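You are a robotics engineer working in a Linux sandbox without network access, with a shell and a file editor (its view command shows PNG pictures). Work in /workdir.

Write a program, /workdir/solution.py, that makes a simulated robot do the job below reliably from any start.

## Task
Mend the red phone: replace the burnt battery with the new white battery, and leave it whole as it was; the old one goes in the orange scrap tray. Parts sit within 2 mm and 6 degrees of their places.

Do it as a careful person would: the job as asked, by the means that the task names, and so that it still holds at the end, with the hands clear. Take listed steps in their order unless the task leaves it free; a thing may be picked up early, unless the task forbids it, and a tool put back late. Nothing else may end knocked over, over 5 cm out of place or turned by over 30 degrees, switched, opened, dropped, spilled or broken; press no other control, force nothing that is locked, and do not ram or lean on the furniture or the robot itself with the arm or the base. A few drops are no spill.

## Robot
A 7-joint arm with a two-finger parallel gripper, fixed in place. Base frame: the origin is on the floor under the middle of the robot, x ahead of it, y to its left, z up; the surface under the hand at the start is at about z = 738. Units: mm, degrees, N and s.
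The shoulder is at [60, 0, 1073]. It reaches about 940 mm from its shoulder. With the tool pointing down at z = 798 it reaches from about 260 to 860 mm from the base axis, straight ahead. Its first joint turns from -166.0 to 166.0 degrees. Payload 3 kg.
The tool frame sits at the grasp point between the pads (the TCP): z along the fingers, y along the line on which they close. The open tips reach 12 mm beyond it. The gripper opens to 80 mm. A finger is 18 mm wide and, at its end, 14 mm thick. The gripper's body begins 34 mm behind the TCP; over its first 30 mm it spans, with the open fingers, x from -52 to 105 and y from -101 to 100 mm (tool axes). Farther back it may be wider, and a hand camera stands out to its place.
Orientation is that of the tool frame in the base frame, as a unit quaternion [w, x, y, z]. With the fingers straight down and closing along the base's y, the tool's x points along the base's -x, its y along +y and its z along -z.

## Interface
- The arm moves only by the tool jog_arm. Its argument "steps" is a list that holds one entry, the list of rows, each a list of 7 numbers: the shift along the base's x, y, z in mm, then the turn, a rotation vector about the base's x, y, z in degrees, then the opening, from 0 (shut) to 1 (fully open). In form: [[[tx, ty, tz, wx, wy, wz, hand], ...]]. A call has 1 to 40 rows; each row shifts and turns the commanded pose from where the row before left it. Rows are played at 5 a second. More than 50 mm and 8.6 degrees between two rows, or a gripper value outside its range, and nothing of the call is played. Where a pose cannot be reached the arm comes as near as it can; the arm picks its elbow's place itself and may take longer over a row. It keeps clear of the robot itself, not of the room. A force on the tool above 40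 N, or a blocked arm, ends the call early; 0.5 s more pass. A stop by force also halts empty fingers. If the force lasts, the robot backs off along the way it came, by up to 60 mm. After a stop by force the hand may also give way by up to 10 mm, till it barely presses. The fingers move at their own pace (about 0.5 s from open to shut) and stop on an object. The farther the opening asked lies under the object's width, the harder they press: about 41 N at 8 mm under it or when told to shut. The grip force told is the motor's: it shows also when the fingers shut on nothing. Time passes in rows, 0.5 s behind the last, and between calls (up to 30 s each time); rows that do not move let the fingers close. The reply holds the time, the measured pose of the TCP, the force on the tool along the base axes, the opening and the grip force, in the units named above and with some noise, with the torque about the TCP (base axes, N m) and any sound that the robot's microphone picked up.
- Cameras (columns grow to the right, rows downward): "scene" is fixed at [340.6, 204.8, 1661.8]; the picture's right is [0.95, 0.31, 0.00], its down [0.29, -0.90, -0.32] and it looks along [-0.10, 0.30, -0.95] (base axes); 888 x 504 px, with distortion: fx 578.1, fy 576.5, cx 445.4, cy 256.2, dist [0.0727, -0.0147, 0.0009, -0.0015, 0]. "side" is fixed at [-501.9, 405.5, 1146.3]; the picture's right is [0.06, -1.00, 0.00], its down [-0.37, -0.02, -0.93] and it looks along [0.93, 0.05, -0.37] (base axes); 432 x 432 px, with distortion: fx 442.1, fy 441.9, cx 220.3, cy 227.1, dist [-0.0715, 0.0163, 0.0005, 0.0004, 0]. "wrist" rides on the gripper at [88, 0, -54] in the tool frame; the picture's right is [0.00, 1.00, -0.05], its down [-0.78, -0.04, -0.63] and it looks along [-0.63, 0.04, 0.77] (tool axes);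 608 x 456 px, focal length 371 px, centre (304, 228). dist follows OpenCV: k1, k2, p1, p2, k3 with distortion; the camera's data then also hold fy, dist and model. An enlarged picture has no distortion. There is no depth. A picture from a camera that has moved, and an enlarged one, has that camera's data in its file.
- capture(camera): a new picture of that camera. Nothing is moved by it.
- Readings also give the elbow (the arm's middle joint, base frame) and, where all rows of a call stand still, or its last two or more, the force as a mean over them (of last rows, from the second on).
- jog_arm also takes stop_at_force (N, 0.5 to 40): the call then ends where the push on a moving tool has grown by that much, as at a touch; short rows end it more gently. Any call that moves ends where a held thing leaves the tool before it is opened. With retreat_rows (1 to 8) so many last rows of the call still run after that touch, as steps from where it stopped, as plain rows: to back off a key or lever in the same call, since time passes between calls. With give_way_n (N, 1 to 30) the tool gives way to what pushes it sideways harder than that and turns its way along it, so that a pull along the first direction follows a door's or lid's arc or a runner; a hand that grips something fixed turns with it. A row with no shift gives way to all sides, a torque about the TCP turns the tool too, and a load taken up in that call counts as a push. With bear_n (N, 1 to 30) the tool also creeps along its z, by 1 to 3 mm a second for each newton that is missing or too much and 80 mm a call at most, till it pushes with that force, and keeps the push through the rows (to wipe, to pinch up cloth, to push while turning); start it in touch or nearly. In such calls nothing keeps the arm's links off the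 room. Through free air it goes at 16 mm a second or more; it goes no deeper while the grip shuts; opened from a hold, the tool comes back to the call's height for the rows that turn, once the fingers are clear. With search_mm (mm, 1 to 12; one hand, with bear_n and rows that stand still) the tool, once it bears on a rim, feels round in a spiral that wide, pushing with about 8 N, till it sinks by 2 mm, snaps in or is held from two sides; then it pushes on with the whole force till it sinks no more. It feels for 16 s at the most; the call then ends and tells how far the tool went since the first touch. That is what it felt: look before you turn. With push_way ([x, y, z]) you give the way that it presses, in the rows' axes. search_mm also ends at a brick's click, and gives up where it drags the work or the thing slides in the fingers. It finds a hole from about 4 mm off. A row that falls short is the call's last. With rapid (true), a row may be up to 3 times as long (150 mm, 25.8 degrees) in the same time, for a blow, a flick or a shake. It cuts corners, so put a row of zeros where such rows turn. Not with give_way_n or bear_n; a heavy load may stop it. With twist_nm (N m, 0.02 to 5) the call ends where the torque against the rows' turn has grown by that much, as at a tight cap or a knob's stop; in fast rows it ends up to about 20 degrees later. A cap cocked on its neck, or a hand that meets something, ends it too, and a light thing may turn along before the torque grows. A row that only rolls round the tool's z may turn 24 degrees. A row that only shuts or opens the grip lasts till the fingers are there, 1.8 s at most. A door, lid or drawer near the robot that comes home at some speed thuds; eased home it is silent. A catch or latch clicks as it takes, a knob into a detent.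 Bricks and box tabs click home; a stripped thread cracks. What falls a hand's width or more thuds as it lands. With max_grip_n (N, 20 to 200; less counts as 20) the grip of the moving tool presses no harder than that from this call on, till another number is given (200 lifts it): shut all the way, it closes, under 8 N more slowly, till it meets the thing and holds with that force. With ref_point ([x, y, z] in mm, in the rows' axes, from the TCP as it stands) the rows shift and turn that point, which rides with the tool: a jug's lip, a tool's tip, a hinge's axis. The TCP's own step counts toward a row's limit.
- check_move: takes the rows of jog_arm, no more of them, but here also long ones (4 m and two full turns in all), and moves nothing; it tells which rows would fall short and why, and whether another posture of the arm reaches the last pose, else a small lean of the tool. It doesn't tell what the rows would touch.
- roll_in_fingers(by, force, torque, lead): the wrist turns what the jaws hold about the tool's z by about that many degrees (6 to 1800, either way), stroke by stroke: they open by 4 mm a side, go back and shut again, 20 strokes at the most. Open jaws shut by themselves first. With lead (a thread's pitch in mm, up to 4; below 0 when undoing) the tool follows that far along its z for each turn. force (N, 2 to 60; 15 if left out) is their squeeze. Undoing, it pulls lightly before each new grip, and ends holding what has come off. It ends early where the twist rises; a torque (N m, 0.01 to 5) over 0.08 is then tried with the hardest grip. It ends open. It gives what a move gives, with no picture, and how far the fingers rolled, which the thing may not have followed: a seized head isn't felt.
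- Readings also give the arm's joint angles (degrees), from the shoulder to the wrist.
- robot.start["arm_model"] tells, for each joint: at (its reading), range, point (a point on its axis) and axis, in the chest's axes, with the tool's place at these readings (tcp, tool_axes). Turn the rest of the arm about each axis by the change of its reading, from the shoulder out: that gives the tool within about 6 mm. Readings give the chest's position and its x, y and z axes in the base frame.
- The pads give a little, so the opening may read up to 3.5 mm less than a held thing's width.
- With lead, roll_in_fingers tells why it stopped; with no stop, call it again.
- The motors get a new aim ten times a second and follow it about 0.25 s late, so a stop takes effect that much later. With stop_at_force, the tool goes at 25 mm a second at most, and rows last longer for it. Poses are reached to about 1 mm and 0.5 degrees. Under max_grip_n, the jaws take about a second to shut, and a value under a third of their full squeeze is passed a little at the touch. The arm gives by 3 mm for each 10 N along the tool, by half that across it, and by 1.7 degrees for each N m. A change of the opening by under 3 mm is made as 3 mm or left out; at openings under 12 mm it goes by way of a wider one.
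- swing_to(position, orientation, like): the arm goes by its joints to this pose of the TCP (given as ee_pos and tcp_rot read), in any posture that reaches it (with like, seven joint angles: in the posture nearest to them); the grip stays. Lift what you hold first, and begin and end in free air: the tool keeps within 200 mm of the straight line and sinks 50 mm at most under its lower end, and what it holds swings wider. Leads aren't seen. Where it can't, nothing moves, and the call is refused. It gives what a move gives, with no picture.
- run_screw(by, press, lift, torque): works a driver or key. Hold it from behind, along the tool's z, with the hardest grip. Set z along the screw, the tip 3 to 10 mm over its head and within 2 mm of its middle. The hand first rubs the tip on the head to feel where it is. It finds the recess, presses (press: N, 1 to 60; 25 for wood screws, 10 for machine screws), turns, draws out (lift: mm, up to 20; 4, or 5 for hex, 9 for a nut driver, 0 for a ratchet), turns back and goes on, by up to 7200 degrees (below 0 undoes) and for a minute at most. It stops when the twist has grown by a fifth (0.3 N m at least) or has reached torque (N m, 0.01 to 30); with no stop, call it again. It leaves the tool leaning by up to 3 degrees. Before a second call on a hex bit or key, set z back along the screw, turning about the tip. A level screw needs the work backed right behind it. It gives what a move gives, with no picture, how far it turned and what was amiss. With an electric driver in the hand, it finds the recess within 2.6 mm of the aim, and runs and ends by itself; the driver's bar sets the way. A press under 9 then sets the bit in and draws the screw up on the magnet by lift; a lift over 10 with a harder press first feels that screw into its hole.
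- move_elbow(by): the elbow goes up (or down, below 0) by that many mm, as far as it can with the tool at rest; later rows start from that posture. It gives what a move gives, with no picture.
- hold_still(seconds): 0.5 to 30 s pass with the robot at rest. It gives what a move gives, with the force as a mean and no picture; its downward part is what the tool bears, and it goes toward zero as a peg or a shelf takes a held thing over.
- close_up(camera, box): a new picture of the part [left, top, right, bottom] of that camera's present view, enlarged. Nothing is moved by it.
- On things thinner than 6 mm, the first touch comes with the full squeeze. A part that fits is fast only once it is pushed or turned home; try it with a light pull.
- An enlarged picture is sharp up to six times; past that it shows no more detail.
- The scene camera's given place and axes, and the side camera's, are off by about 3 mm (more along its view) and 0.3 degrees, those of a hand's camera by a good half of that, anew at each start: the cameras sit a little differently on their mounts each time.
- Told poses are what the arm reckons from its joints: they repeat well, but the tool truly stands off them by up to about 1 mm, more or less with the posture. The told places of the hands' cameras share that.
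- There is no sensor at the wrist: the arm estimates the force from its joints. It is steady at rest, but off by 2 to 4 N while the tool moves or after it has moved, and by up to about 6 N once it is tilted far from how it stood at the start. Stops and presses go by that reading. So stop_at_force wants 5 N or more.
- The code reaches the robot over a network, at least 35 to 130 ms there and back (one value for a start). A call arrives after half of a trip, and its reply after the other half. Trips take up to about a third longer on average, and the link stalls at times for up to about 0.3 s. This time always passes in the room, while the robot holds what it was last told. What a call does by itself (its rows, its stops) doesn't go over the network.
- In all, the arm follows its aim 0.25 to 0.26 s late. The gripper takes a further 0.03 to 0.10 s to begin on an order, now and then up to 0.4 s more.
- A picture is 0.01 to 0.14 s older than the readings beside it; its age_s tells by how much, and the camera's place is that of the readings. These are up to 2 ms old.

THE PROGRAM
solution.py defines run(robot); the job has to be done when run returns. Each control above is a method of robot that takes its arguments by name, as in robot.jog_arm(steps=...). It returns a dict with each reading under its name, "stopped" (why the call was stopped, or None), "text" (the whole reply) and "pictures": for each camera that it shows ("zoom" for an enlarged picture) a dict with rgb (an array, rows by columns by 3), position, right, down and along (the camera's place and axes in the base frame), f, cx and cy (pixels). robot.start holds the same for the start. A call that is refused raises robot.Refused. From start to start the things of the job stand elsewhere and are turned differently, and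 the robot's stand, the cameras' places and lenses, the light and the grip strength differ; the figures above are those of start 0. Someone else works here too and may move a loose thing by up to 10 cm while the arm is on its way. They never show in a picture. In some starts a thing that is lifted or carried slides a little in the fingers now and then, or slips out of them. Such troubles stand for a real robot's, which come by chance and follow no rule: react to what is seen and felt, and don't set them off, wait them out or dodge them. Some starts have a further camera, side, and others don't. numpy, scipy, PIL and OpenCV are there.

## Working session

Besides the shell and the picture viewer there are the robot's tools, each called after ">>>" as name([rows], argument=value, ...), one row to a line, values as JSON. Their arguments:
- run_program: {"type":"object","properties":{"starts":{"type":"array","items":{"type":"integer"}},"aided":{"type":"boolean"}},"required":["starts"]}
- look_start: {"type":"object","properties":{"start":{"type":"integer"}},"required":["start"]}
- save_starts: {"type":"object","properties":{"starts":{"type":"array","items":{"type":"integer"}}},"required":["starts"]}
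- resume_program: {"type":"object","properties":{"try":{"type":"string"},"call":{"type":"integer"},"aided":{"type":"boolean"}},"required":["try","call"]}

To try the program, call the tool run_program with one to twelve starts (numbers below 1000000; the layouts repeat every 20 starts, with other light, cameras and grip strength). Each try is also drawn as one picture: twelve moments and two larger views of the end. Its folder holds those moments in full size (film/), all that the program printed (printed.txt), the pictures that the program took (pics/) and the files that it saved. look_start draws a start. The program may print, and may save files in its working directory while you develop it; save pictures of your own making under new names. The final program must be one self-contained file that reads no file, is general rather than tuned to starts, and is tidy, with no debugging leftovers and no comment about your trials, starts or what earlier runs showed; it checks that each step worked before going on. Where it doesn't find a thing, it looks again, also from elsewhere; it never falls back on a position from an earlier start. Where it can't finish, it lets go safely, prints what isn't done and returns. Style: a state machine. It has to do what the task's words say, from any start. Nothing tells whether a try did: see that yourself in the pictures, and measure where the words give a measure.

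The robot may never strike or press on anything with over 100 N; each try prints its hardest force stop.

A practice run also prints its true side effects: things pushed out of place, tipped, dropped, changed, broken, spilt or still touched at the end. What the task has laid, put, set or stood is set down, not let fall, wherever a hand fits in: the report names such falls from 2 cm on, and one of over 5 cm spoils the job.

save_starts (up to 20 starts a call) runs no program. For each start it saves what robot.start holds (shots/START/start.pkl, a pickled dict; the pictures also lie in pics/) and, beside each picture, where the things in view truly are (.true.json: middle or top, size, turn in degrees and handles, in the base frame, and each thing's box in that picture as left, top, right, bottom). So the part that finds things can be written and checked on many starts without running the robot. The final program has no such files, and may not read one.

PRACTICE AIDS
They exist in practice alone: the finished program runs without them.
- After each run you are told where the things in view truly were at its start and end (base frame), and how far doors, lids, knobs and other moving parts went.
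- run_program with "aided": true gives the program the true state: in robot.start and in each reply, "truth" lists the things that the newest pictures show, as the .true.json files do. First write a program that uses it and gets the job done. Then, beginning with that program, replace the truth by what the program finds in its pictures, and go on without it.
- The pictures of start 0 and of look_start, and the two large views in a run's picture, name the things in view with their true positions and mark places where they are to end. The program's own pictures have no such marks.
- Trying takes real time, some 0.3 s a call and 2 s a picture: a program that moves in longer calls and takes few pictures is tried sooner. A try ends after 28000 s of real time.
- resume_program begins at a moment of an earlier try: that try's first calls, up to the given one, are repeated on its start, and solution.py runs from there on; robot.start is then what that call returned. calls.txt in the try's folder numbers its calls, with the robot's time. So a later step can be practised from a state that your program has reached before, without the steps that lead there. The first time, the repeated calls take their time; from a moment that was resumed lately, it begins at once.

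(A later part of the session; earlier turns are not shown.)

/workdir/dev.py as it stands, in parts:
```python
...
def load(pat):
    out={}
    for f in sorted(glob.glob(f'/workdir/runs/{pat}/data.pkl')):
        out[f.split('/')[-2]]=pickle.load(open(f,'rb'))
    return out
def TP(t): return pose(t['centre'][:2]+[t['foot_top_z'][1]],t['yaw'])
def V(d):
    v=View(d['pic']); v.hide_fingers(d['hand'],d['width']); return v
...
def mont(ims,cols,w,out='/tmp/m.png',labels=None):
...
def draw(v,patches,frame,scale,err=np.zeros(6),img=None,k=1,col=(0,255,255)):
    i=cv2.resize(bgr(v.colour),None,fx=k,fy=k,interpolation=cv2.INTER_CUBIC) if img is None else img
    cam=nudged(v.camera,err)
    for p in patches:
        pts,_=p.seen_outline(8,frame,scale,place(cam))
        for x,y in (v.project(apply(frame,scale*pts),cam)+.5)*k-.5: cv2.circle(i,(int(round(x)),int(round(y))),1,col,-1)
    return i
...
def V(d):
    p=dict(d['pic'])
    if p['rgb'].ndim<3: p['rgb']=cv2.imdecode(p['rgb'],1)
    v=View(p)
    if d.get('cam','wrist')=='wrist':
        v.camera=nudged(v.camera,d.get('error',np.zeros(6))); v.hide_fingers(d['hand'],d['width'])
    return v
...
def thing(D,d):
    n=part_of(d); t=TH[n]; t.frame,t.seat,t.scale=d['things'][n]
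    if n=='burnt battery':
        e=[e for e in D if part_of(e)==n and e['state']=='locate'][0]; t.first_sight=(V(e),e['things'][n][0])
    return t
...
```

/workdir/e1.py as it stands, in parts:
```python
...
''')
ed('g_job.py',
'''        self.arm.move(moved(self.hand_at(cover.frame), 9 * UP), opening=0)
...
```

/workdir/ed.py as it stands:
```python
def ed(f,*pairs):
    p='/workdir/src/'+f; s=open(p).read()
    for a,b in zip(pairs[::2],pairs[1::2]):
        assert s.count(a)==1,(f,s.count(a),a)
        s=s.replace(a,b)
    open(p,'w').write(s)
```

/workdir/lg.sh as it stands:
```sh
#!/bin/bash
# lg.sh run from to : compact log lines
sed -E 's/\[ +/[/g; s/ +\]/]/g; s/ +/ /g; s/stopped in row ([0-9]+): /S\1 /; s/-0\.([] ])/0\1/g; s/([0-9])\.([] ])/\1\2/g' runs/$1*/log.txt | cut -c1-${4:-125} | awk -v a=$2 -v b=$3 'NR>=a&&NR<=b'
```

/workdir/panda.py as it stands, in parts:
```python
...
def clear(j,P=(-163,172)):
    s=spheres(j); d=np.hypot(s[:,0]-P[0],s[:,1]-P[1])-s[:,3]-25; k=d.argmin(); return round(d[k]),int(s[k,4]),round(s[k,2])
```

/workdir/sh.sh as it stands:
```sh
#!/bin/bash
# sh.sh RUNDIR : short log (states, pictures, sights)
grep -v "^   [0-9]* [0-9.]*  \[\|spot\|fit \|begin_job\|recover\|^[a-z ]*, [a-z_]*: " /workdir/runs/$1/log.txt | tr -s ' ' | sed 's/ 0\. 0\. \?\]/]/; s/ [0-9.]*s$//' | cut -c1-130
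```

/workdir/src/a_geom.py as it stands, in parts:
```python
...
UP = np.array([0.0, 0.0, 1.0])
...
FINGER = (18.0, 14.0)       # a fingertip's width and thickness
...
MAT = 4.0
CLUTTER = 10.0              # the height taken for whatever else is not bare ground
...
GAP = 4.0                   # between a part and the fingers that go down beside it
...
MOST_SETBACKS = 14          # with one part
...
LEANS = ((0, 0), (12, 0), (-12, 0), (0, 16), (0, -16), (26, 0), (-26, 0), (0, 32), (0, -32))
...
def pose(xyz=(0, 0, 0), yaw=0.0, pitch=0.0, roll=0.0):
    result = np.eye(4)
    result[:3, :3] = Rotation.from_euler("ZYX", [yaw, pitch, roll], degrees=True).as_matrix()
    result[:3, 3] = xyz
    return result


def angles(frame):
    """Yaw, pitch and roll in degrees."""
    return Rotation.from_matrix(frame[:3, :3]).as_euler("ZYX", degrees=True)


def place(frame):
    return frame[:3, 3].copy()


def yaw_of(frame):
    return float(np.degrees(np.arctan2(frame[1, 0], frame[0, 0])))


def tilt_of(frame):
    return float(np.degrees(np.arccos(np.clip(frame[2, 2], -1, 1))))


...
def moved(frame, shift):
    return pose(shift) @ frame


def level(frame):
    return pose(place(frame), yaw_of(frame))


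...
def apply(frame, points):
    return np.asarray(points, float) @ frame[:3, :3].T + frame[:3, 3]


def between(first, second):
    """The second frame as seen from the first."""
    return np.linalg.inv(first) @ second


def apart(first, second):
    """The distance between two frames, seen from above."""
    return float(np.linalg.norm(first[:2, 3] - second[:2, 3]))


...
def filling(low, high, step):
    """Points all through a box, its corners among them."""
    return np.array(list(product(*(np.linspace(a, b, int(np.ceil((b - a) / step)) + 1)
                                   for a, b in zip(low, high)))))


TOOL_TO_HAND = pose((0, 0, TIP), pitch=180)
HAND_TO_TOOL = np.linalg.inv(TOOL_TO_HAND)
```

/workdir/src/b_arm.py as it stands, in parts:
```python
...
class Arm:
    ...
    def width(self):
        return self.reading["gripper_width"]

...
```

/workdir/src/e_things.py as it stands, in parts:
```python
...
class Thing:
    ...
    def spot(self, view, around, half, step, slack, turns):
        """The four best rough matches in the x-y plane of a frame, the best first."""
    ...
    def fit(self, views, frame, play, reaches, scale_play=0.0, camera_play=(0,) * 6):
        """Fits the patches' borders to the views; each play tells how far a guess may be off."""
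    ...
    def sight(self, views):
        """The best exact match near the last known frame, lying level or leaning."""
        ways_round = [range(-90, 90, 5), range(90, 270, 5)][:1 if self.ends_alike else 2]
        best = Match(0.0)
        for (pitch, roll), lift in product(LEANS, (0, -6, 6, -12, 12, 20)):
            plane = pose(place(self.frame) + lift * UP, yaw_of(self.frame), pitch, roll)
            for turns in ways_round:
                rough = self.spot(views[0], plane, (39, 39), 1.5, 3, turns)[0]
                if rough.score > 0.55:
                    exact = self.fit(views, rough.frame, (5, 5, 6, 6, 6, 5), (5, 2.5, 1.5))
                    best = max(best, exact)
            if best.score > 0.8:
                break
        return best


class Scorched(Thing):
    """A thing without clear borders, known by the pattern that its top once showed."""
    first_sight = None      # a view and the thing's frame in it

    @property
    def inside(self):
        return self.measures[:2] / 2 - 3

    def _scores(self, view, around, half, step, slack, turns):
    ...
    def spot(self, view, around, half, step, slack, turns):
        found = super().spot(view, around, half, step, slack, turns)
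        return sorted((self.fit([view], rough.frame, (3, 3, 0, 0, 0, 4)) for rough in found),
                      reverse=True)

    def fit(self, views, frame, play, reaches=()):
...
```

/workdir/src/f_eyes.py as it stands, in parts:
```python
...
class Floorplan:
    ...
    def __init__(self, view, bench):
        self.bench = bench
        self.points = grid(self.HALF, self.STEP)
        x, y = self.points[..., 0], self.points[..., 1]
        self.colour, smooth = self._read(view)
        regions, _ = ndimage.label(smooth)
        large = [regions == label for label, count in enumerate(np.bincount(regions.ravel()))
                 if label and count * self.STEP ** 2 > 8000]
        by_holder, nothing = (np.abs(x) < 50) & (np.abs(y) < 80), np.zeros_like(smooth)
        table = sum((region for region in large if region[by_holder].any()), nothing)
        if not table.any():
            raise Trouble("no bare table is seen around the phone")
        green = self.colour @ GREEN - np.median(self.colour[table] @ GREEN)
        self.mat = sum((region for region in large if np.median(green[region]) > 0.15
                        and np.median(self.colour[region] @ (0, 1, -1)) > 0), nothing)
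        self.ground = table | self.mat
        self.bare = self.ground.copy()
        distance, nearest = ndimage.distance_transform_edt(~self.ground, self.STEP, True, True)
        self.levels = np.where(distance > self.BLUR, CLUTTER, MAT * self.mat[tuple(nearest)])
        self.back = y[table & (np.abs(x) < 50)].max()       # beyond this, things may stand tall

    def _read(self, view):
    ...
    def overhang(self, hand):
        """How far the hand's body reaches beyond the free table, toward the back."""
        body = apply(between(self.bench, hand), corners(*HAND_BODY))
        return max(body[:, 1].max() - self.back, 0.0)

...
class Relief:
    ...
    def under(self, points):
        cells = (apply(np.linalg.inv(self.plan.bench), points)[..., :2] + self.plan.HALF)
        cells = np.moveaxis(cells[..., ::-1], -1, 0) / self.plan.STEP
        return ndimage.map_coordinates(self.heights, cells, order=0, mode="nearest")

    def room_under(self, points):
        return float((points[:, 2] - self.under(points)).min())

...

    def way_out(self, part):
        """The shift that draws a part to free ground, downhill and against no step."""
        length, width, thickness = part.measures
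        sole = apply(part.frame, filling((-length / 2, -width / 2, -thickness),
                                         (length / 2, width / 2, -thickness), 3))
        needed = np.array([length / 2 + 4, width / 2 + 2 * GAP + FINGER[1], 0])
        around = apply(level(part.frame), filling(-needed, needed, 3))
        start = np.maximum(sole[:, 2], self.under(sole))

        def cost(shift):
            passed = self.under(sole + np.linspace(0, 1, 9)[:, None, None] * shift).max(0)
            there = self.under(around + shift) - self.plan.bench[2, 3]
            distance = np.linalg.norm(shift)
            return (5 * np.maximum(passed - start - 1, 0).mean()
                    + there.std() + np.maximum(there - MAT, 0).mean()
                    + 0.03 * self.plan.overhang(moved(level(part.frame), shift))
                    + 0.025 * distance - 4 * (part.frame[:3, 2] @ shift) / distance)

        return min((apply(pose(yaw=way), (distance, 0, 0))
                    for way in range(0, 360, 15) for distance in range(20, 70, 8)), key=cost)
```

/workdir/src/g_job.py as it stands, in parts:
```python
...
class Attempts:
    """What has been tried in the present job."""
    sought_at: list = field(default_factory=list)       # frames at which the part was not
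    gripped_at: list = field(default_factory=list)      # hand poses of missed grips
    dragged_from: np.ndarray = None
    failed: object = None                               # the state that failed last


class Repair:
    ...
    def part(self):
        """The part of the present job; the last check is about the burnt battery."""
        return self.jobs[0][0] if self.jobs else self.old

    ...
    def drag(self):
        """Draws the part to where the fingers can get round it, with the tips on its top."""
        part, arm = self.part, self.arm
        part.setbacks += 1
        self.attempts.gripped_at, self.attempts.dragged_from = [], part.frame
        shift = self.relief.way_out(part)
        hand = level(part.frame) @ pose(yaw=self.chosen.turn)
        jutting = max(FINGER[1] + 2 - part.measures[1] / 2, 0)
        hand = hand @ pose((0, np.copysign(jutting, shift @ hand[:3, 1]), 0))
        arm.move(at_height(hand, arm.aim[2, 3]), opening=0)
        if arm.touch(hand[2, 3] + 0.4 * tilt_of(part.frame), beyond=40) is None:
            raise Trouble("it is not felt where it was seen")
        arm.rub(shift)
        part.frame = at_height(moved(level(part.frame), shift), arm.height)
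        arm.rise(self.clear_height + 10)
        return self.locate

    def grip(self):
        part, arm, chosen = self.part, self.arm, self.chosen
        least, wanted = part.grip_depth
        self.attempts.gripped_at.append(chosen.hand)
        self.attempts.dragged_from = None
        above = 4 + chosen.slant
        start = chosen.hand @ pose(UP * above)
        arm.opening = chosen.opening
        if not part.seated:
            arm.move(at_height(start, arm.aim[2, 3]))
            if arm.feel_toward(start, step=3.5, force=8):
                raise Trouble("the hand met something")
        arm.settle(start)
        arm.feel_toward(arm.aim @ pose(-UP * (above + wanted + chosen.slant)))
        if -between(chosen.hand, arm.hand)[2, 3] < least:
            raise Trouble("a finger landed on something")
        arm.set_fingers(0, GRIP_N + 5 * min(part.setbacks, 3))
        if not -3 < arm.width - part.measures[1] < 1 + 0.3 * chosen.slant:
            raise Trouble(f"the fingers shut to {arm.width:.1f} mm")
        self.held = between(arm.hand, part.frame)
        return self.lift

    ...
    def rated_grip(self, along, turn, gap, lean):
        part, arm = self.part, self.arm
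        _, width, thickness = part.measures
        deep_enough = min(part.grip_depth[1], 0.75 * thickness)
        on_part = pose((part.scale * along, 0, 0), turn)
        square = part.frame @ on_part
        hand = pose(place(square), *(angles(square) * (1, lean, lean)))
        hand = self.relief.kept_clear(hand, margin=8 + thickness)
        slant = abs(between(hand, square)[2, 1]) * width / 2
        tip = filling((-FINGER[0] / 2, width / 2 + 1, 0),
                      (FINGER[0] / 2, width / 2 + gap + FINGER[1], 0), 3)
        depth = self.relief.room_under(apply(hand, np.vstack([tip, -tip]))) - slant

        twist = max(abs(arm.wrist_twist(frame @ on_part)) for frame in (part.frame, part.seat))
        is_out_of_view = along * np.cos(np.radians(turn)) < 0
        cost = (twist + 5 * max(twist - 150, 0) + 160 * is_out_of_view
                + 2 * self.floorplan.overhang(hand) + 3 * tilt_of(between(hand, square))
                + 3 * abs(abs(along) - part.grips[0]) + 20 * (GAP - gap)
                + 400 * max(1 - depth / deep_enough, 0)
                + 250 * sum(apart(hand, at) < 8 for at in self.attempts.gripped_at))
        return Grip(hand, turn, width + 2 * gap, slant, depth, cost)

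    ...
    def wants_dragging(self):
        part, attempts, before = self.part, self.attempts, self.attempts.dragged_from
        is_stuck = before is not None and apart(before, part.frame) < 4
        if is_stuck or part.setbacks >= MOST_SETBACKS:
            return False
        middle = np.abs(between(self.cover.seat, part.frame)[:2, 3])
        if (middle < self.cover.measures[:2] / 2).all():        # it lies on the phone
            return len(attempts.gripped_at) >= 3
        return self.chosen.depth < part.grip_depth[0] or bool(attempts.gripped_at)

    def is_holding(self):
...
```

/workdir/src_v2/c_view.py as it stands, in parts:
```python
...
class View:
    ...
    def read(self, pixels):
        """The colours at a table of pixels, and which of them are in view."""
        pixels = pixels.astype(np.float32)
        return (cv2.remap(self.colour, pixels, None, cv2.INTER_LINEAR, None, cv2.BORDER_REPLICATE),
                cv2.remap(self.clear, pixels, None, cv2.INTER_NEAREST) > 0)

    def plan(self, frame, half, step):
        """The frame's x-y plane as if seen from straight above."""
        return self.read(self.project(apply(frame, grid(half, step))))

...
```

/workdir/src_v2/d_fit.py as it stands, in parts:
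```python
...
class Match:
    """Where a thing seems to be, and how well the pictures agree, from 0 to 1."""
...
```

View /tmp/m.png

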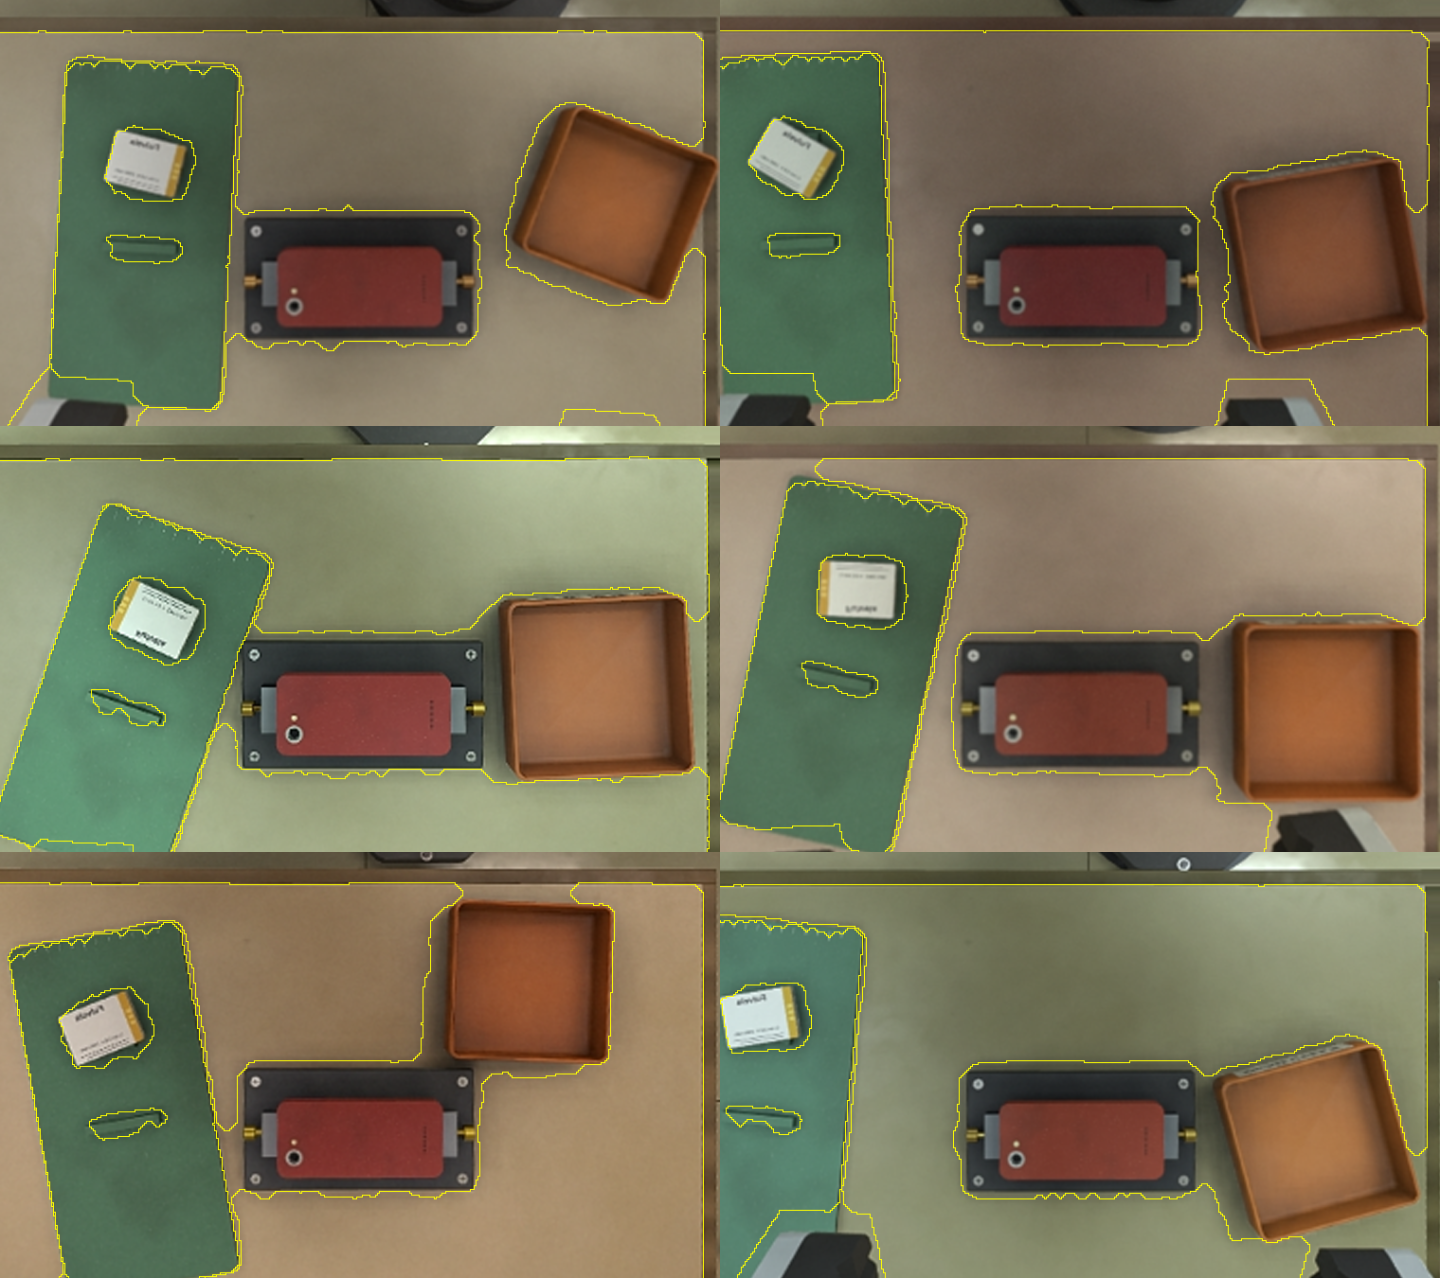

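```bash
cd /workdir && python3 - <<'E'
exec(open('ed.py').read())
ed('f_eyes.py','''        self.levels = np.where(distance > self.BLUR, CLUTTER, MAT * self.mat[tuple(nearest)])
''','''        levels = np.where(distance > self.BLUR, CLUTTER, MAT * self.mat[tuple(nearest)])
        self.levels = ndimage.grey_opening(levels, 4)
''')
E
cat > /tmp/a.py <<'E'
from dev import *
D=load('038_start135')['038_start135']
t=thing(D,D[49]); vs=[V(D[49]),V(D[50])]
T=TP(D[49]['truth'][t.name]); ims=[]
print(place(between(t.seat,t.frame)),yaw_of(between(t.seat,t.frame)))
for f in (T,T@pose((11.4,0,0),180)):
    m=t.fit(vs,f,(5,5,6,6,6,5),(5,2.5,1.5)); print(m.score,place(between(T,m.frame)),angles(between(T,m.frame)))
    ims.append(draw(vs[0],t.patches,m.frame,t.scale,k=2)[100:900,200:1000])
    print(t.spot(vs[0],f,(3,3),1.5,3,range(-5,6,5))[0].score)
for lift in (0,-6,6,-12,12,20):
  for turns in (range(-90, 90, 5), range(90, 270, 5)):
    r=t.spot(vs[0],moved(t.frame,lift*UP),(39,39),1.5,3,turns)[0]; m=t.fit(vs,r.frame,(5,5,6,6,6,5),(5,2.5,1.5))
    print(lift,round(r.score,2),place(between(T,r.frame)),round(yaw_of(between(T,r.frame))),round(m.score,2),place(between(T,m.frame)))
mont(ims,2,500)
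E
python3 -c "exec(open('/tmp/a.py').read())"
```

```text
[ -4.    8.  -14.8] 78.0
0.8020155694170195 [ 0.5  1.9 -0.5] [-0.2 -0.1  0.2]
0.7086669206619263
0.7182448293962307 [11.2  1.7 -0.3] [-179.7   -0.1   -0.1]
0.6149710416793823
0 0.51 [ 17.9  12.  -20.2] -36 0.43 [ 9.8 10.8 -8.3]
0 0.44 [ 31.8   6.6 -20.2] 149 0.68 [10.9 -0.4 -0.3]
-6 0.37 [ 23.5  17.8 -26.2] -41 0.3 [ 19.2  16.7 -20.1]
-6 0.35 [ 33.9   9.2 -26.2] 144 0.6 [12.  -0.1 -2. ]
6 0.55 [ 13.8  10.2 -14.2] -36 0.65 [ 1.1  4.5 -0.6]
6 0.56 [ 24.5   8.3 -14.2] -176 0.53 [11.1  2.1 -1.1]
-12 0.33 [ 37.1   5.7 -32.2] 104 0.15 [ 35.3   5.3 -30.5]
-12 0.35 [ 51.2  -7.7 -32.2] -86 0.27 [ 47.8 -11.  -29. ]
12 0.75 [10.3  7.  -8.2] -31 0.68 [ 0.8  4.1 -0.3]
12 0.65 [17.6  5.3 -8.2] -176 0.52 [11.1  2.1 -1.1]
20 0.78 [ 0.8  6.1 -0.2] -26 0.68 [ 0.5  3.6 -0.2]
20 0.67 [10.6 -1.1 -0.2] 154 0.7 [10.7 -0.6 -0.1]
```

```bash
cd /workdir && python3 - <<'E'
exec(open('ed.py').read())
s=open('src/e_things.py').read()
a=s.index('        ways_round = '); b=s.index('class Scorched')
s=s[:a]+'''        def best_in(plane, turns):
            rough = self.spot(views[0], plane, (39, 39), 1.5, 3, turns)[0]
            if rough.score < 0.55:
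                return Match(0.0)
            return self.fit(views, rough.frame, (5, 5, 6, 6, 6, 5), (5, 2.5, 1.5))

        all_turns = np.arange(-90, 90 if self.ends_alike else 270, 5)
        best = Match(0.0, self.frame)
        for (pitch, roll), lift in product(LEANS, (0, -6, 6, -12, 12, 20)):
            guess = pose(place(self.frame) + lift * UP, yaw_of(self.frame), pitch, roll)
            best = max(best, best_in(guess, all_turns))
            if best.score > 0.8:
                return best
        return max(best, *(best_in(best.frame, few) for few in all_turns.reshape(-1, 3)))


'''+s[b:]
open('src/e_things.py','w').write(s)
E
cat > /tmp/a.py <<'E'
from dev import *
D=load('038_start135')['038_start135']
t=thing(D,D[49]); m=t.sight([V(D[49]),V(D[50])]); print(m.score,yaw_of(between(t.seat,m.frame)))
E
python3 -c "exec(open('/tmp/a.py').read())"
```

```text
0.8051653601693565 53.83811866434405
```

```bash
cd /workdir && python3 - <<'E'
exec(open('ed.py').read())
ed('g_job.py','''    gripped_at: list = field(default_factory=list)      # hand poses of missed grips
    dragged_from: np.ndarray = None
''','''    dragged_from: list = field(default_factory=list)    # frames at which it lay badly
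    gripped_at: list = field(default_factory=list)      # hand poses of missed grips since
''','''        self.attempts.gripped_at, self.attempts.dragged_from = [], part.frame
        shift = self.relief.way_out(part)
''','''        self.attempts.gripped_at.clear()
        self.attempts.dragged_from.append(part.frame)
        shift = self.relief.way_out(part, self.attempts.dragged_from)
''','''        self.attempts.dragged_from = None
''','','''        part, attempts, before = self.part, self.attempts, self.attempts.dragged_from
        is_stuck = before is not None and apart(before, part.frame) < 4
        if is_stuck or part.setbacks >= MOST_SETBACKS:
            return False
''','''        part, attempts = self.part, self.attempts
        if part.setbacks >= MOST_SETBACKS:
            return False
''','''        return self.chosen.depth < part.grip_depth[0] or bool(attempts.gripped_at)
''','''        if attempts.gripped_at:
            return True
        if attempts.dragged_from and (tilt_of(part.frame) < 4
                                      or apart(attempts.dragged_from[-1], part.frame) < 4):
            return False
        return self.chosen.depth < part.grip_depth[0]
''','''        tip = filling((-FINGER[0] / 2, width / 2 + 1, 0),
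                      (FINGER[0] / 2, width / 2 + gap + FINGER[1], 0), 3)
        depth = self.relief.room_under(apply(hand, np.vstack([tip, -tip]))) - slant
''','''        depth = self.relief.room_under(apply(hand, finger_tracks(width, gap))) - slant
''')
ed('a_geom.py','''TOOL_TO_HAND = ''','''def finger_tracks(width, gap):
    """Points that the fingertips pass as they shut on a part of that width."""
    tip = filling((-FINGER[0] / 2, width / 2 + 1, 0),
                  (FINGER[0] / 2, width / 2 + gap + FINGER[1], 0), 3)
    return np.vstack([tip, -tip])


TOOL_TO_HAND = ''')
ed('f_eyes.py','''    def way_out(self, part):
''','''    def way_out(self, part, bad_places):
''','''        start = np.maximum(sole[:, 2], self.under(sole))
''','''        tips = np.array([apply(level(part.frame) @ pose((along, 0, 0)), finger_tracks(width, GAP))
                         for along in part.grips])
        start = np.maximum(sole[:, 2], self.under(sole))
''','''            distance = np.linalg.norm(shift)
            return (5 * np.maximum(passed - start - 1, 0).mean()
                    + there.std() + np.maximum(there - MAT, 0).mean()
                    + 0.03 * self.plan.overhang(moved(level(part.frame), shift))
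''','''            bed, distance = self.under(sole + shift), np.linalg.norm(shift)
            is_hemmed_in = self.under(tips + shift).max(1).min() > np.median(bed)
            end = moved(level(part.frame), shift)
            return (5 * np.maximum(passed - start - 1, 0).mean() + bed.std() + is_hemmed_in
                    + 0.5 * (there.std() + np.maximum(there - MAT, 0).mean())
                    + sum(apart(end, bad) < 15 for bad in bad_places)
                    + 0.03 * self.plan.overhang(end)
''','range(20, 70, 8)','range(16, 90, 8)')
E
./res.sh 038_start132 140
```

```text
(no output)
```

>>> resume_program(try="038_start132", call=140, aided=true)

```text
start 132: the program ran to its end; ended at 409 s after 83 calls; force stops 0; side effects: none; picture: runs/039_start132/film.png
truly, at the start (base frame, mm): white battery middle [386.0, 460.0, 746.0], turned 109.0 degrees; red back cover middle [490.0, 305.0, 762.0], turned -85.0 degrees; scrap top [447.0, 108.0, 737.0], turned -64.0 degrees; orange scrap tray middle [447.0, 108.0, 748.0], turned -64.0 degrees; leaflet middle [788.0, 335.0, 858.0], turned -100.0 degrees; green parts mat middle [441.0, 471.0, 739.0], turned -82.0 degrees
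truly, at the end (base frame, mm): white battery middle [490.0, 302.0, 760.0], turned -85.0 degrees; orange ribbon link middle [431.0, 460.0, 739.0], turned -70.0 degrees; black inner cover middle [378.0, 318.0, 737.0], turned -64.0 degrees; red back cover middle [515.0, 484.0, 742.0], turned -85.0 degrees; green parts mat middle [441.0, 471.0, 739.0], turned -82.0 degrees; orange scrap tray middle [447.0, 108.0, 748.0], turned -64.0 degrees; leaflet middle [788.0, 335.0, 858.0], turned -100.0 degrees; gold aerial block middle [494.0, 690.0, 747.0], turned -81.0 degrees; camera module middle [417.0, 703.0, 748.0], turned -81.0 degrees; narrow blue board middle [565.0, 720.0, 746.0], turned -81.0 degrees; red buzzer motor middle [346.0, 708.0, 747.0], turned -81.0 degrees
left 0
```

```bash
cd /workdir && ./sh.sh 039_start132 | grep -c "^drag"; sed -i 's/^DROPS=.*/DROPS=1.0/' src/z_debug.py && cat src/*.py > solution.py && cat drops.py
```

```text
2
import sys,glob,re
for f in sorted(glob.glob(f'/workdir/runs/{sys.argv[1]}_*/log.txt')):
    L=open(f).read().split('\n'); ks=[i for i,l in enumerate(L) if l.startswith('KEPT')]
    ok=0
    for a,b in zip(ks,ks[1:]+[len(L)]):
        seg=L[a:b]; part=[l for l in seg if l.startswith(('recover','give_up'))][0].split()
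        pic=[l for l in seg if ' PIC ' in l and 'T[' in l]
        tr=[l[8:] for l in seg if l.startswith('TROUBLE') and 'DROP' not in l]
        tl=[l.split()[-1] for l in pic]; bad=any('give_up' in l or 'Traceback' in l for l in seg)
        if not tr and not bad and (not tl or int(tl[0])<int(sys.argv[2]) if len(sys.argv)>2 else int(tl[0])<4): ok+=1; continue
        print(f.split('/')[-2][-3:],seg[0].split()[1],part[1],re.sub(' +',' ',pic[0][pic[0].find('PIC'):]).replace(' 0. 0. ]',']').replace(' 0. 0.]',']') if pic else 'unseen','|',','.join(t.split()[-1] if 'mm' not in t else t.split()[-2] for t in tr),'FAIL' if bad else '')
    print('   ',f.split('/')[-2],'easy',ok)
```

>>> run_program(starts=[136,137,138,139,140,141,142,143], aided=true)

```text
start 136: the program ran to its end; ended at 863 s after 491 calls; force stops 0; side effects: none; picture: runs/040_start136/film.png
truly, at the start (base frame, mm): white battery middle [70.0, 533.0, 750.0], turned -11.0 degrees; red back cover middle [238.0, 477.0, 765.0], turned -45.0 degrees; scrap top [281.0, 300.0, 741.0], turned -4.0 degrees; orange scrap tray middle [281.0, 300.0, 753.0], turned -4.0 degrees
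truly, at the end (base frame, mm): white battery middle [240.0, 475.0, 763.0], turned -45.0 degrees; red back cover middle [238.0, 477.0, 765.0], turned -45.0 degrees; burnt battery middle [286.0, 298.0, 743.0], turned -48.0 degrees; scrap top [284.0, 302.0, 741.0], turned -3.0 degrees; orange scrap tray middle [284.0, 302.0, 753.0], turned -3.0 degrees; green parts mat middle [108.0, 590.0, 742.0], turned -32.0 degrees; leaflet middle [437.0, 701.0, 868.0], turned -56.0 degrees
left 0

start 137: the program ran to its end; ended at 668 s after 313 calls; force stops 1, the hardest at 40 N; side effects: none; picture: runs/040_start137/film.png
truly, at the start (base frame, mm): white battery middle [43.0, 597.0, 750.0], turned 164.0 degrees; red back cover middle [264.0, 503.0, 765.0], turned -46.0 degrees; scrap top [376.0, 357.0, 741.0], turned -56.0 degrees; green parts mat middle [84.0, 636.0, 742.0], turned -48.0 degrees; orange scrap tray middle [376.0, 357.0, 751.0], turned -56.0 degrees; red buzzer motor middle [-52.0, 755.0, 751.0], turned -46.0 degrees; camera module middle [3.0, 786.0, 751.0], turned -46.0 degrees; gold aerial block middle [68.0, 814.0, 750.0], turned -46.0 degrees
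truly, at the end (base frame, mm): white battery middle [43.0, 597.0, 750.0], turned 164.0 degrees; orange ribbon link middle [266.0, 501.0, 766.0], turned -46.0 degrees; black inner cover middle [108.0, 464.0, 741.0], turned 0.0 degrees; red back cover middle [236.0, 343.0, 742.0], turned -76.0 degrees; burnt battery middle [266.0, 501.0, 764.0], turned -46.0 degrees; scrap top [376.0, 357.0, 741.0], turned -56.0 degrees; green parts mat middle [84.0, 636.0, 742.0], turned -48.0 degrees; orange scrap tray middle [376.0, 357.0, 751.0], turned -56.0 degrees; red buzzer motor middle [-52.0, 755.0, 751.0], turned -46.0 degrees; camera module middle [3.0, 786.0, 751.0], turned -46.0 degrees; gold aerial block middle [68.0, 814.0, 750.0], turned -46.0 degrees; blue parts mat middle [-2.0, 839.0, 743.0], turned -46.0 degrees; leaflet middle [483.0, 663.0, 865.0], turned -48.0 degrees; square shield can middle [24.0, 860.0, 749.0], turned -46.0 degrees; white headphone jack middle [-107.0, 812.0, 751.0], turned -46.0 degrees; narrow blue board middle [102.0, 874.0, 750.0], turned -46.0 degrees
left 7

start 138: the program ran to its end; ended at 782 s after 432 calls; force stops 0; side effects: none; picture: runs/040_start138/film.png
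truly, at the start (base frame, mm): white battery middle [218.0, 646.0, 752.0], turned 110.0 degrees; red back cover middle [397.0, 521.0, 768.0], turned -49.0 degrees; scrap top [543.0, 388.0, 743.0], turned -51.0 degrees; orange scrap tray middle [543.0, 388.0, 753.0], turned -51.0 degrees
truly, at the end (base frame, mm): white battery middle [399.0, 519.0, 767.0], turned -49.0 degrees; red back cover middle [397.0, 521.0, 768.0], turned -49.0 degrees; burnt battery middle [539.0, 387.0, 745.0], turned -5.0 degrees; scrap top [543.0, 389.0, 743.0], turned -50.0 degrees; orange scrap tray middle [543.0, 389.0, 753.0], turned -50.0 degrees; green parts mat middle [256.0, 699.0, 744.0], turned -39.0 degrees; leaflet middle [652.0, 679.0, 868.0], turned -41.0 degrees
left 0

start 139: the program ran to its end; ended at 1291 s after 659 calls; force stops 3, the hardest at 118 N; side effects: none; picture: runs/040_start139/film.png
truly, at the start (base frame, mm): white battery middle [67.0, 584.0, 758.0], turned -13.0 degrees; red back cover middle [234.0, 539.0, 774.0], turned -38.0 degrees; scrap top [361.0, 415.0, 749.0], turned -41.0 degrees; red buzzer motor middle [-174.0, 732.0, 758.0], turned -50.0 degrees; camera module middle [-116.0, 760.0, 758.0], turned -50.0 degrees; green parts mat middle [87.0, 647.0, 750.0], turned -19.0 degrees
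truly, at the end (base frame, mm): white battery middle [236.0, 537.0, 773.0], turned -38.0 degrees; orange ribbon link middle [237.0, 537.0, 775.0], turned -38.0 degrees; black inner cover middle [290.0, 321.0, 749.0], turned -36.0 degrees; red back cover middle [193.0, 417.0, 750.0], turned -68.0 degrees; burnt battery middle [373.0, 425.0, 751.0], turned 2.0 degrees; scrap top [361.0, 415.0, 749.0], turned -41.0 degrees; orange scrap tray middle [361.0, 415.0, 759.0], turned -41.0 degrees; leaflet middle [439.0, 722.0, 871.0], turned -38.0 degrees; green parts mat middle [54.0, 662.0, 750.0], turned -21.0 degrees
left 3

start 140: the program ran to its end; ended at 548 s after 280 calls; force stops 0; side effects: none; picture: runs/040_start140/film.png
truly, at the start (base frame, mm): white battery middle [88.0, 589.0, 751.0], turned 123.0 degrees; red back cover middle [272.0, 558.0, 766.0], turned -39.0 degrees; scrap top [388.0, 396.0, 742.0], turned -40.0 degrees; green parts mat middle [130.0, 639.0, 743.0], turned -40.0 degrees; red buzzer motor middle [-62.0, 711.0, 752.0], turned -21.0 degrees; white headphone jack middle [-135.0, 739.0, 752.0], turned -21.0 degrees; camera module middle [-22.0, 770.0, 752.0], turned -21.0 degrees; orange flex link middle [-109.0, 805.0, 750.0], turned -21.0 degrees; blue parts mat middle [-47.0, 821.0, 743.0], turned -21.0 degrees; gold aerial block middle [28.0, 832.0, 751.0], turned -21.0 degrees; square shield can middle [-30.0, 855.0, 750.0], turned -21.0 degrees
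truly, at the end (base frame, mm): white battery middle [88.0, 590.0, 751.0], turned 123.0 degrees; orange ribbon link middle [210.0, 525.0, 740.0], turned -24.0 degrees; black inner cover middle [413.0, 544.0, 742.0], turned -54.0 degrees; red back cover middle [174.0, 467.0, 743.0], turned -49.0 degrees; burnt battery middle [275.0, 556.0, 765.0], turned -39.0 degrees; scrap top [388.0, 396.0, 742.0], turned -40.0 degrees; green parts mat middle [130.0, 639.0, 743.0], turned -40.0 degrees; orange scrap tray middle [388.0, 396.0, 752.0], turned -40.0 degrees; red buzzer motor middle [-62.0, 711.0, 752.0], turned -21.0 degrees; camera module middle [-22.0, 770.0, 752.0], turned -21.0 degrees; gold aerial block middle [28.0, 832.0, 751.0], turned -21.0 degrees; leaflet middle [472.0, 769.0, 867.0], turned -29.0 degrees; blue parts mat middle [-47.0, 821.0, 743.0], turned -21.0 degrees; white headphone jack middle [-135.0, 739.0, 752.0], turned -21.0 degrees; square shield can middle [-30.0, 855.0, 750.0], turned -21.0 degrees; orange flex link middle [-109.0, 805.0, 750.0], turned -21.0 degrees
left 6

start 141: the program ran to its end; ended at 854 s after 473 calls; force stops 0; side effects: none; picture: runs/040_start141/film.png
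truly, at the start (base frame, mm): white battery middle [55.0, 666.0, 752.0], turned -36.0 degrees; red back cover middle [245.0, 630.0, 767.0], turned -38.0 degrees; scrap top [389.0, 516.0, 742.0], turned -39.0 degrees; green parts mat middle [78.0, 724.0, 744.0], turned -26.0 degrees; red buzzer motor middle [-147.0, 781.0, 751.0], turned -39.0 degrees
truly, at the end (base frame, mm): white battery middle [247.0, 629.0, 766.0], turned -38.0 degrees; orange ribbon link middle [166.0, 607.0, 740.0], turned -34.0 degrees; black inner cover middle [330.0, 396.0, 742.0], turned -128.0 degrees; red back cover middle [248.0, 477.0, 744.0], turned -68.0 degrees; burnt battery middle [326.0, 570.0, 763.0], turned -39.0 degrees; scrap top [389.0, 516.0, 743.0], turned -39.0 degrees; orange scrap tray middle [389.0, 516.0, 754.0], turned -39.0 degrees; leaflet middle [463.0, 856.0, 863.0], turned -42.0 degrees; green parts mat middle [78.0, 724.0, 744.0], turned -26.0 degrees
left 4

start 142: the program ran to its end; ended at 790 s after 355 calls; force stops 0; side effects: none; picture: runs/040_start142/film.png
truly, at the start (base frame, mm): white battery middle [527.0, 360.0, 758.0], turned 69.0 degrees; red back cover middle [608.0, 164.0, 774.0], turned -90.0 degrees; scrap top [494.0, 36.0, 749.0], turned -87.0 degrees; orange scrap tray middle [494.0, 36.0, 760.0], turned -87.0 degrees
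truly, at the end (base frame, mm): white battery middle [527.0, 360.0, 758.0], turned 69.0 degrees; orange ribbon link middle [608.0, 161.0, 774.0], turned -90.0 degrees; black inner cover middle [518.0, 186.0, 755.0], turned -16.0 degrees; red back cover middle [619.0, -25.0, 751.0], turned -89.0 degrees; burnt battery middle [608.0, 161.0, 772.0], turned -90.0 degrees; scrap top [494.0, 36.0, 749.0], turned -87.0 degrees; orange scrap tray middle [494.0, 36.0, 760.0], turned -87.0 degrees; green parts mat middle [592.0, 349.0, 751.0], turned -100.0 degrees; leaflet middle [874.0, 141.0, 871.0], turned -87.0 degrees; red buzzer motor middle [546.0, 557.0, 760.0], turned -83.0 degrees; camera module middle [609.0, 550.0, 760.0], turned -83.0 degrees; gold aerial block middle [677.0, 536.0, 759.0], turned -83.0 degrees; blue parts mat middle [637.0, 593.0, 751.0], turned -83.0 degrees
left 7

start 143: the program ran to its end; ended at 974 s after 474 calls; force stops 1, the hardest at 40 N; side effects: none; picture: runs/040_start143/film.png
truly, at the start (base frame, mm): white battery middle [130.0, 670.0, 758.0], turned -59.0 degrees; red back cover middle [327.0, 518.0, 774.0], turned -51.0 degrees; scrap top [458.0, 383.0, 749.0], turned -51.0 degrees
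truly, at the end (base frame, mm): white battery middle [329.0, 516.0, 773.0], turned -51.0 degrees; orange ribbon link middle [241.0, 589.0, 754.0], turned -83.0 degrees; black inner cover middle [211.0, 495.0, 749.0], turned -36.0 degrees; red back cover middle [301.0, 374.0, 751.0], turned -66.0 degrees; burnt battery middle [464.0, 385.0, 752.0], turned -97.0 degrees; scrap top [460.0, 381.0, 749.0], turned -53.0 degrees; gold aerial block middle [127.0, 841.0, 758.0], turned -51.0 degrees; camera module middle [55.0, 812.0, 760.0], turned -51.0 degrees; square shield can middle [89.0, 888.0, 758.0], turned -51.0 degrees; blue parts mat middle [58.0, 867.0, 751.0], turned -51.0 degrees; narrow blue board middle [173.0, 901.0, 758.0], turned -51.0 degrees; red buzzer motor middle [-8.0, 781.0, 759.0], turned -51.0 degrees; green parts mat middle [183.0, 698.0, 750.0], turned -60.0 degrees; orange flex link middle [-2.0, 883.0, 758.0], turned -51.0 degrees; long shield can middle [49.0, 937.0, 758.0], turned -51.0 degrees; white headphone jack middle [-55.0, 840.0, 759.0], turned -51.0 degrees
left 3
```

```bash
cd /workdir; python3 drops.py 040 | cut -c1-220; for s in 139 137 143; do echo == $s; for n in $(grep -n "^TROUBLE.*passed its limit" runs/040_start$s/log.txt | cut -d: -f1); do ./lg.sh 040_start$s $((n-9)) $((n)) 130; echo; done; done
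```

```text
136 135 orange PIC 26 T[ -0.6 -55.6 -0.3][75.8] tilt 14  | was,tool 
136 189 burnt PIC 37 T[ 90.7 -35.4 -11.3][26.8] tilt 16  | something 
136 328 orange PIC 65 T[-91.2 -63.7 -20.3][33.8] tilt 4  |  
    040_start136 easy 5
137 84 black PIC 18 T[ -39.7 -125.1 -26.5][48.4] tilt 0  | it,it,it,tool 
137 162 black PIC 34 T[ -80.2 -145.9 -26.5][48.4] tilt 0  | it,tool 
137 181 black PIC 38 T[ -80.9 -146.6 -26.5][47.4] tilt 0  | it,it,tool 
137 233 black PIC 49 T[ -80.9 -146.6 -26.5][46.4] tilt 0  | stop),it,it,it FAIL
    040_start137 easy 1
138 37 red PIC 10 T[ -38.3 -114.6 -14.1][53.8] tilt 4  |  
138 88 black PIC 18 T[-36. -74.1 2.9][56.8] tilt 15  |  
138 135 orange PIC 26 T[-116.7 -0.8 -8.1][-0.2] tilt 13  |  
138 228 white PIC 44 T[-108.3 -41.4 -17.1][21.8] tilt 12  |  
138 277 orange PIC 53 T[-135.6 -4.2 -22.1][0.8] tilt 4  |  
138 331 black PIC 62 T[ 190.2 -107.2 -16.1][-38.2] tilt 13  |  
138 391 red PIC 71 T[ 48.6 -88.3 -13.1][-26.2] tilt 6  |  
    040_start138 easy 1
139 38 red PIC 10 T[-111.2 33.6 8.7][-16.] tilt 14  |  
139 83 black PIC 18 T[-72.1 38.7 8.7][-23.] tilt 17  |  
139 144 orange PIC 27 T[-102.1 9. -6.3][169.] tilt 14  |  
139 270 orange PIC 49 T[-118.4 -14. -22.3][-148.] tilt 4  | 0.0,stop),0.0 
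139 405 black PIC 72 T[ 32.5 -31.8 17.7][-28.] tilt 27  | stop),it,it,it,it,it,it,it,it,it,it,it FAIL
    040_start139 easy 2
140 39 red PIC 10 T[-96.9 25.5 10.7][-16.5] tilt 15  |  
140 88 black PIC 18 T[-85.7 24.2 4.7][-15.5] tilt 14  |  
140 136 orange PIC 26 T[ 1.2 -49.8 -17.3][17.5] tilt 16  | was,something,something,something,something,something,something FAIL
    040_start140 easy 0
141 37 red PIC 10 T[ -27.8 -111.6 -14.1][69.2] tilt 4  |  
141 86 black PIC 18 T[ -3.1 -89.6 -16.1][44.2] tilt 6  |  
141 135 orange PIC 26 T[ -0.3 -42.9 3.9][61.2] tilt 25  | tool 
141 207 burnt PIC 39 T[35.8 3.3 2.9][8.2] tilt 8  | tool 
141 223 burnt PIC 43 T[101.3 2.6 5.9][-0.8] tilt 29  | anywhere 
141 253 white PIC 51 T[-134. -76.8 -18.1][-2.8] tilt 7  |  
141 306 orange PIC 60 T[-47.4 -67.2 -32.1][4.2] tilt 180  | was,was,was,was,was,was,was,was,was,was,was,was FAIL
    040_start141 easy 1
142 38 red PIC 10 T[ -44.8 -109. -13.2][58.3] tilt 4  |  
142 89 black PIC 18 T[-30.6 -90.2 -15.2][71.3] tilt 5  | it,it,it,it,it,it,it,it,it,it,it,it,it,tool 
142 352 black unseen |  FAIL
    040_start142 easy 0
143 36 red PIC 10 T[-15.3 -81.6 10.9][74.1] tilt 15  |  
143 130 orange PIC 26 T[-170.7 22. -28.1][173.1] tilt 2  | tool 
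143 171 burnt PIC 34 T[97.3 22.8 -3.1][-19.9] tilt 24  | stop),was 
143 256 white PIC 57 T[-29.8 -5.7 2.9][-0.9] tilt 8  |  
143 311 orange PIC 66 T[-109.1 -22.6 -18.1][-31.9] tilt 170  | was,was,was,was,was,was,was,was,was,was,was,was,reach FAIL
    040_start143 easy 1
== 139
 309 PIC 57 T[-164 -7.6 -28.3][-147 0 0] tilt 2 
 sight link 0.97 [-164.7 -7.4 -29.3][-146.7 -1.4 -0.4] s 1.028 0.1s
 wants_dragging False [-131.1 14.6 -29.3][33.3 0 0] open 21.8 slant 0.0 depth -3.7 cost 1152 0.0s
grip orange ribbon link
 310 591.6 [-131.3 14.6 10.7][33.3 -0.1 -0.2] F [-4.1 0.2 -1.1] w 22.2 0.1 J38,2,89 
 311 594.5 [-131.4 14.5 -26][33.3 -0.1 -0.2] F [-0.4 0.2 1.1] w 22.2 0.0 J42,2,89 
 312 595.7 [-131.3 14.5 -25.9][33.3 -0.1 -0.2] F [-0.4 0.2 1] w 22.2 0.2 J42,2,89 
 313 599.0 [-131.8 14.5 -31.2][33.3 -0.1 -0.1] F [-0.7 0 -0.2] w 22.2 0.1 J43,2,89 S13 touch; the commanded pose now l 
 314 600.0 [-130.8 14.3 -29.9][33.3 -0.1 -0.1] F [-2.9 0.7 -1.2] w 0.0 33.6 J42,2,89 S1 the force on the tool passed its 
TROUBLE S1 the force on the tool passed its limit at 118 N (the readings are from after the stop)

 check_hold [-33.8 0.1 6.1][-179.3 1.5 3.8] False 1.3s
 436 823.6 [144.3 -140.9 12.8][179.2 1.9 3.7] F [0.4 1.5 -0.6] w 48.5 38.2 J12,21,-68 
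 437 824.8 [144.3 -140.9 12.8][179.2 1.9 3.7] F [0.5 1.5 -0.7] w 48.5 37.7 J12,21,-68 
 438 826.0 [145.1 -141.3 12.8][179.2 1.9 3.6] F [-1.6 2.7 0.1] w 48.5 38.3 J12,21,-68 
 439 830.1 [144.6 -141.4 -32.5][179.2 1.9 3.7] F [-0.2 0.3 0.3] w 48.5 38.3 J21,12,-62 S17 touch; the commanded pose now l 
 440 831.4 [144.6 -141.5 -32.6][179.2 1.5 3.6] F [-0.7 -1.4 6.1] w 48.5 37.4 J21,12,-62 
 lay black inner cover 2.4 0.0s
 441 832.6 [144.6 -141.5 -32.4][179.2 1.6 3.9] F [0.1 0.3 0.7] w 48.5 37.6 J21,13,-62 
 442 833.5 [144.5 -143.3 -31.8][179.2 1.6 3.9] F [-1.1 -0.4 -1.4] w 56.6 0.1 J21,13,-62 S1 the force on the tool passed its 
TROUBLE S1 the force on the tool passed its limit at 66 N (the readings are from after the stop)

== 137
 243 PIC 51 T[-80.9 -146.6 -26.5][46.4 0 0] tilt 0 
 sight cover 0.93 [-80.2 -146 -25.8][46.1 0.1 0.1] s 0.988 0.2s
 wants_dragging True [-58.3 -123.2 -25.8][46.1 0 0] open 55.0 slant 0.0 depth 8.3 cost 253 0.0s
drag black inner cover
 way_out [-0.4 16 0] 0.1s
 244 508.7 [-80 -146.1 23.5][46.5 0 -0.1] F [-2 -1.4 1] w 0.0 24.7 J17,-6,81 
 245 513.5 [-79.6 -146.3 -25.9][46.5 0 -0.1] F [-1.2 1.4 1.7] w 0.0 24.9 J26,-4,79 S21 touch; the commanded pose now l 
 246 514.8 [-79.6 -146.3 -26][46.5 0 -0.1] F [-1.3 0.8 4.3] w 0.0 24.8 J26,-4,79 
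 247 517.2 [-81.6 -137.8 -26][46.6 0 -0.1] F [-1.5 2.1 1.8] w 0.0 0.1 J26,-4,79 S10 the force on the tool passed it 
TROUBLE S10 the force on the tool passed its limit at 40 N (the readings are from after the stop)

== 143
 186 PIC 39 T[97.3 22.8 -3.1][-19.9 0 0] tilt 24 
 sight battery 0.65 [97.3 23.8 -17][-21 17.4 -10.2] s 1.000 51.2s
 wants_dragging True [80.8 30.2 -11.5][159 -8.7 5.1] open 49.2 slant 1.8 depth -1.0 cost 617 0.0s
drag burnt battery
 way_out [-8.5 79.6 0] 0.1s
 187 382.9 [97.5 23.4 19.5][159 0.2 0] F [-0.1 -1.1 0.5] w 0.0 23.0 J29,3,-53 
 188 387.3 [97.3 24.2 -10][159 0 0] F [-0.3 0.8 1.3] w 0.0 23.3 J33,2,-53 S19 touch; the commanded pose now l 
 189 388.4 [97.3 24.3 -10.1][159 0 0] F [-0.8 -0.4 5.4] w 0.0 22.6 J33,2,-54 
 190 391.6 [96.2 40.2 -20.3][159 0 0] F [0.2 -0.5 2.3] w 0.0 0.1 J36,2,-54 S13 the force on the tool passed it 
TROUBLE S13 the force on the tool passed its limit at 40 N (the readings are from after the stop)
```

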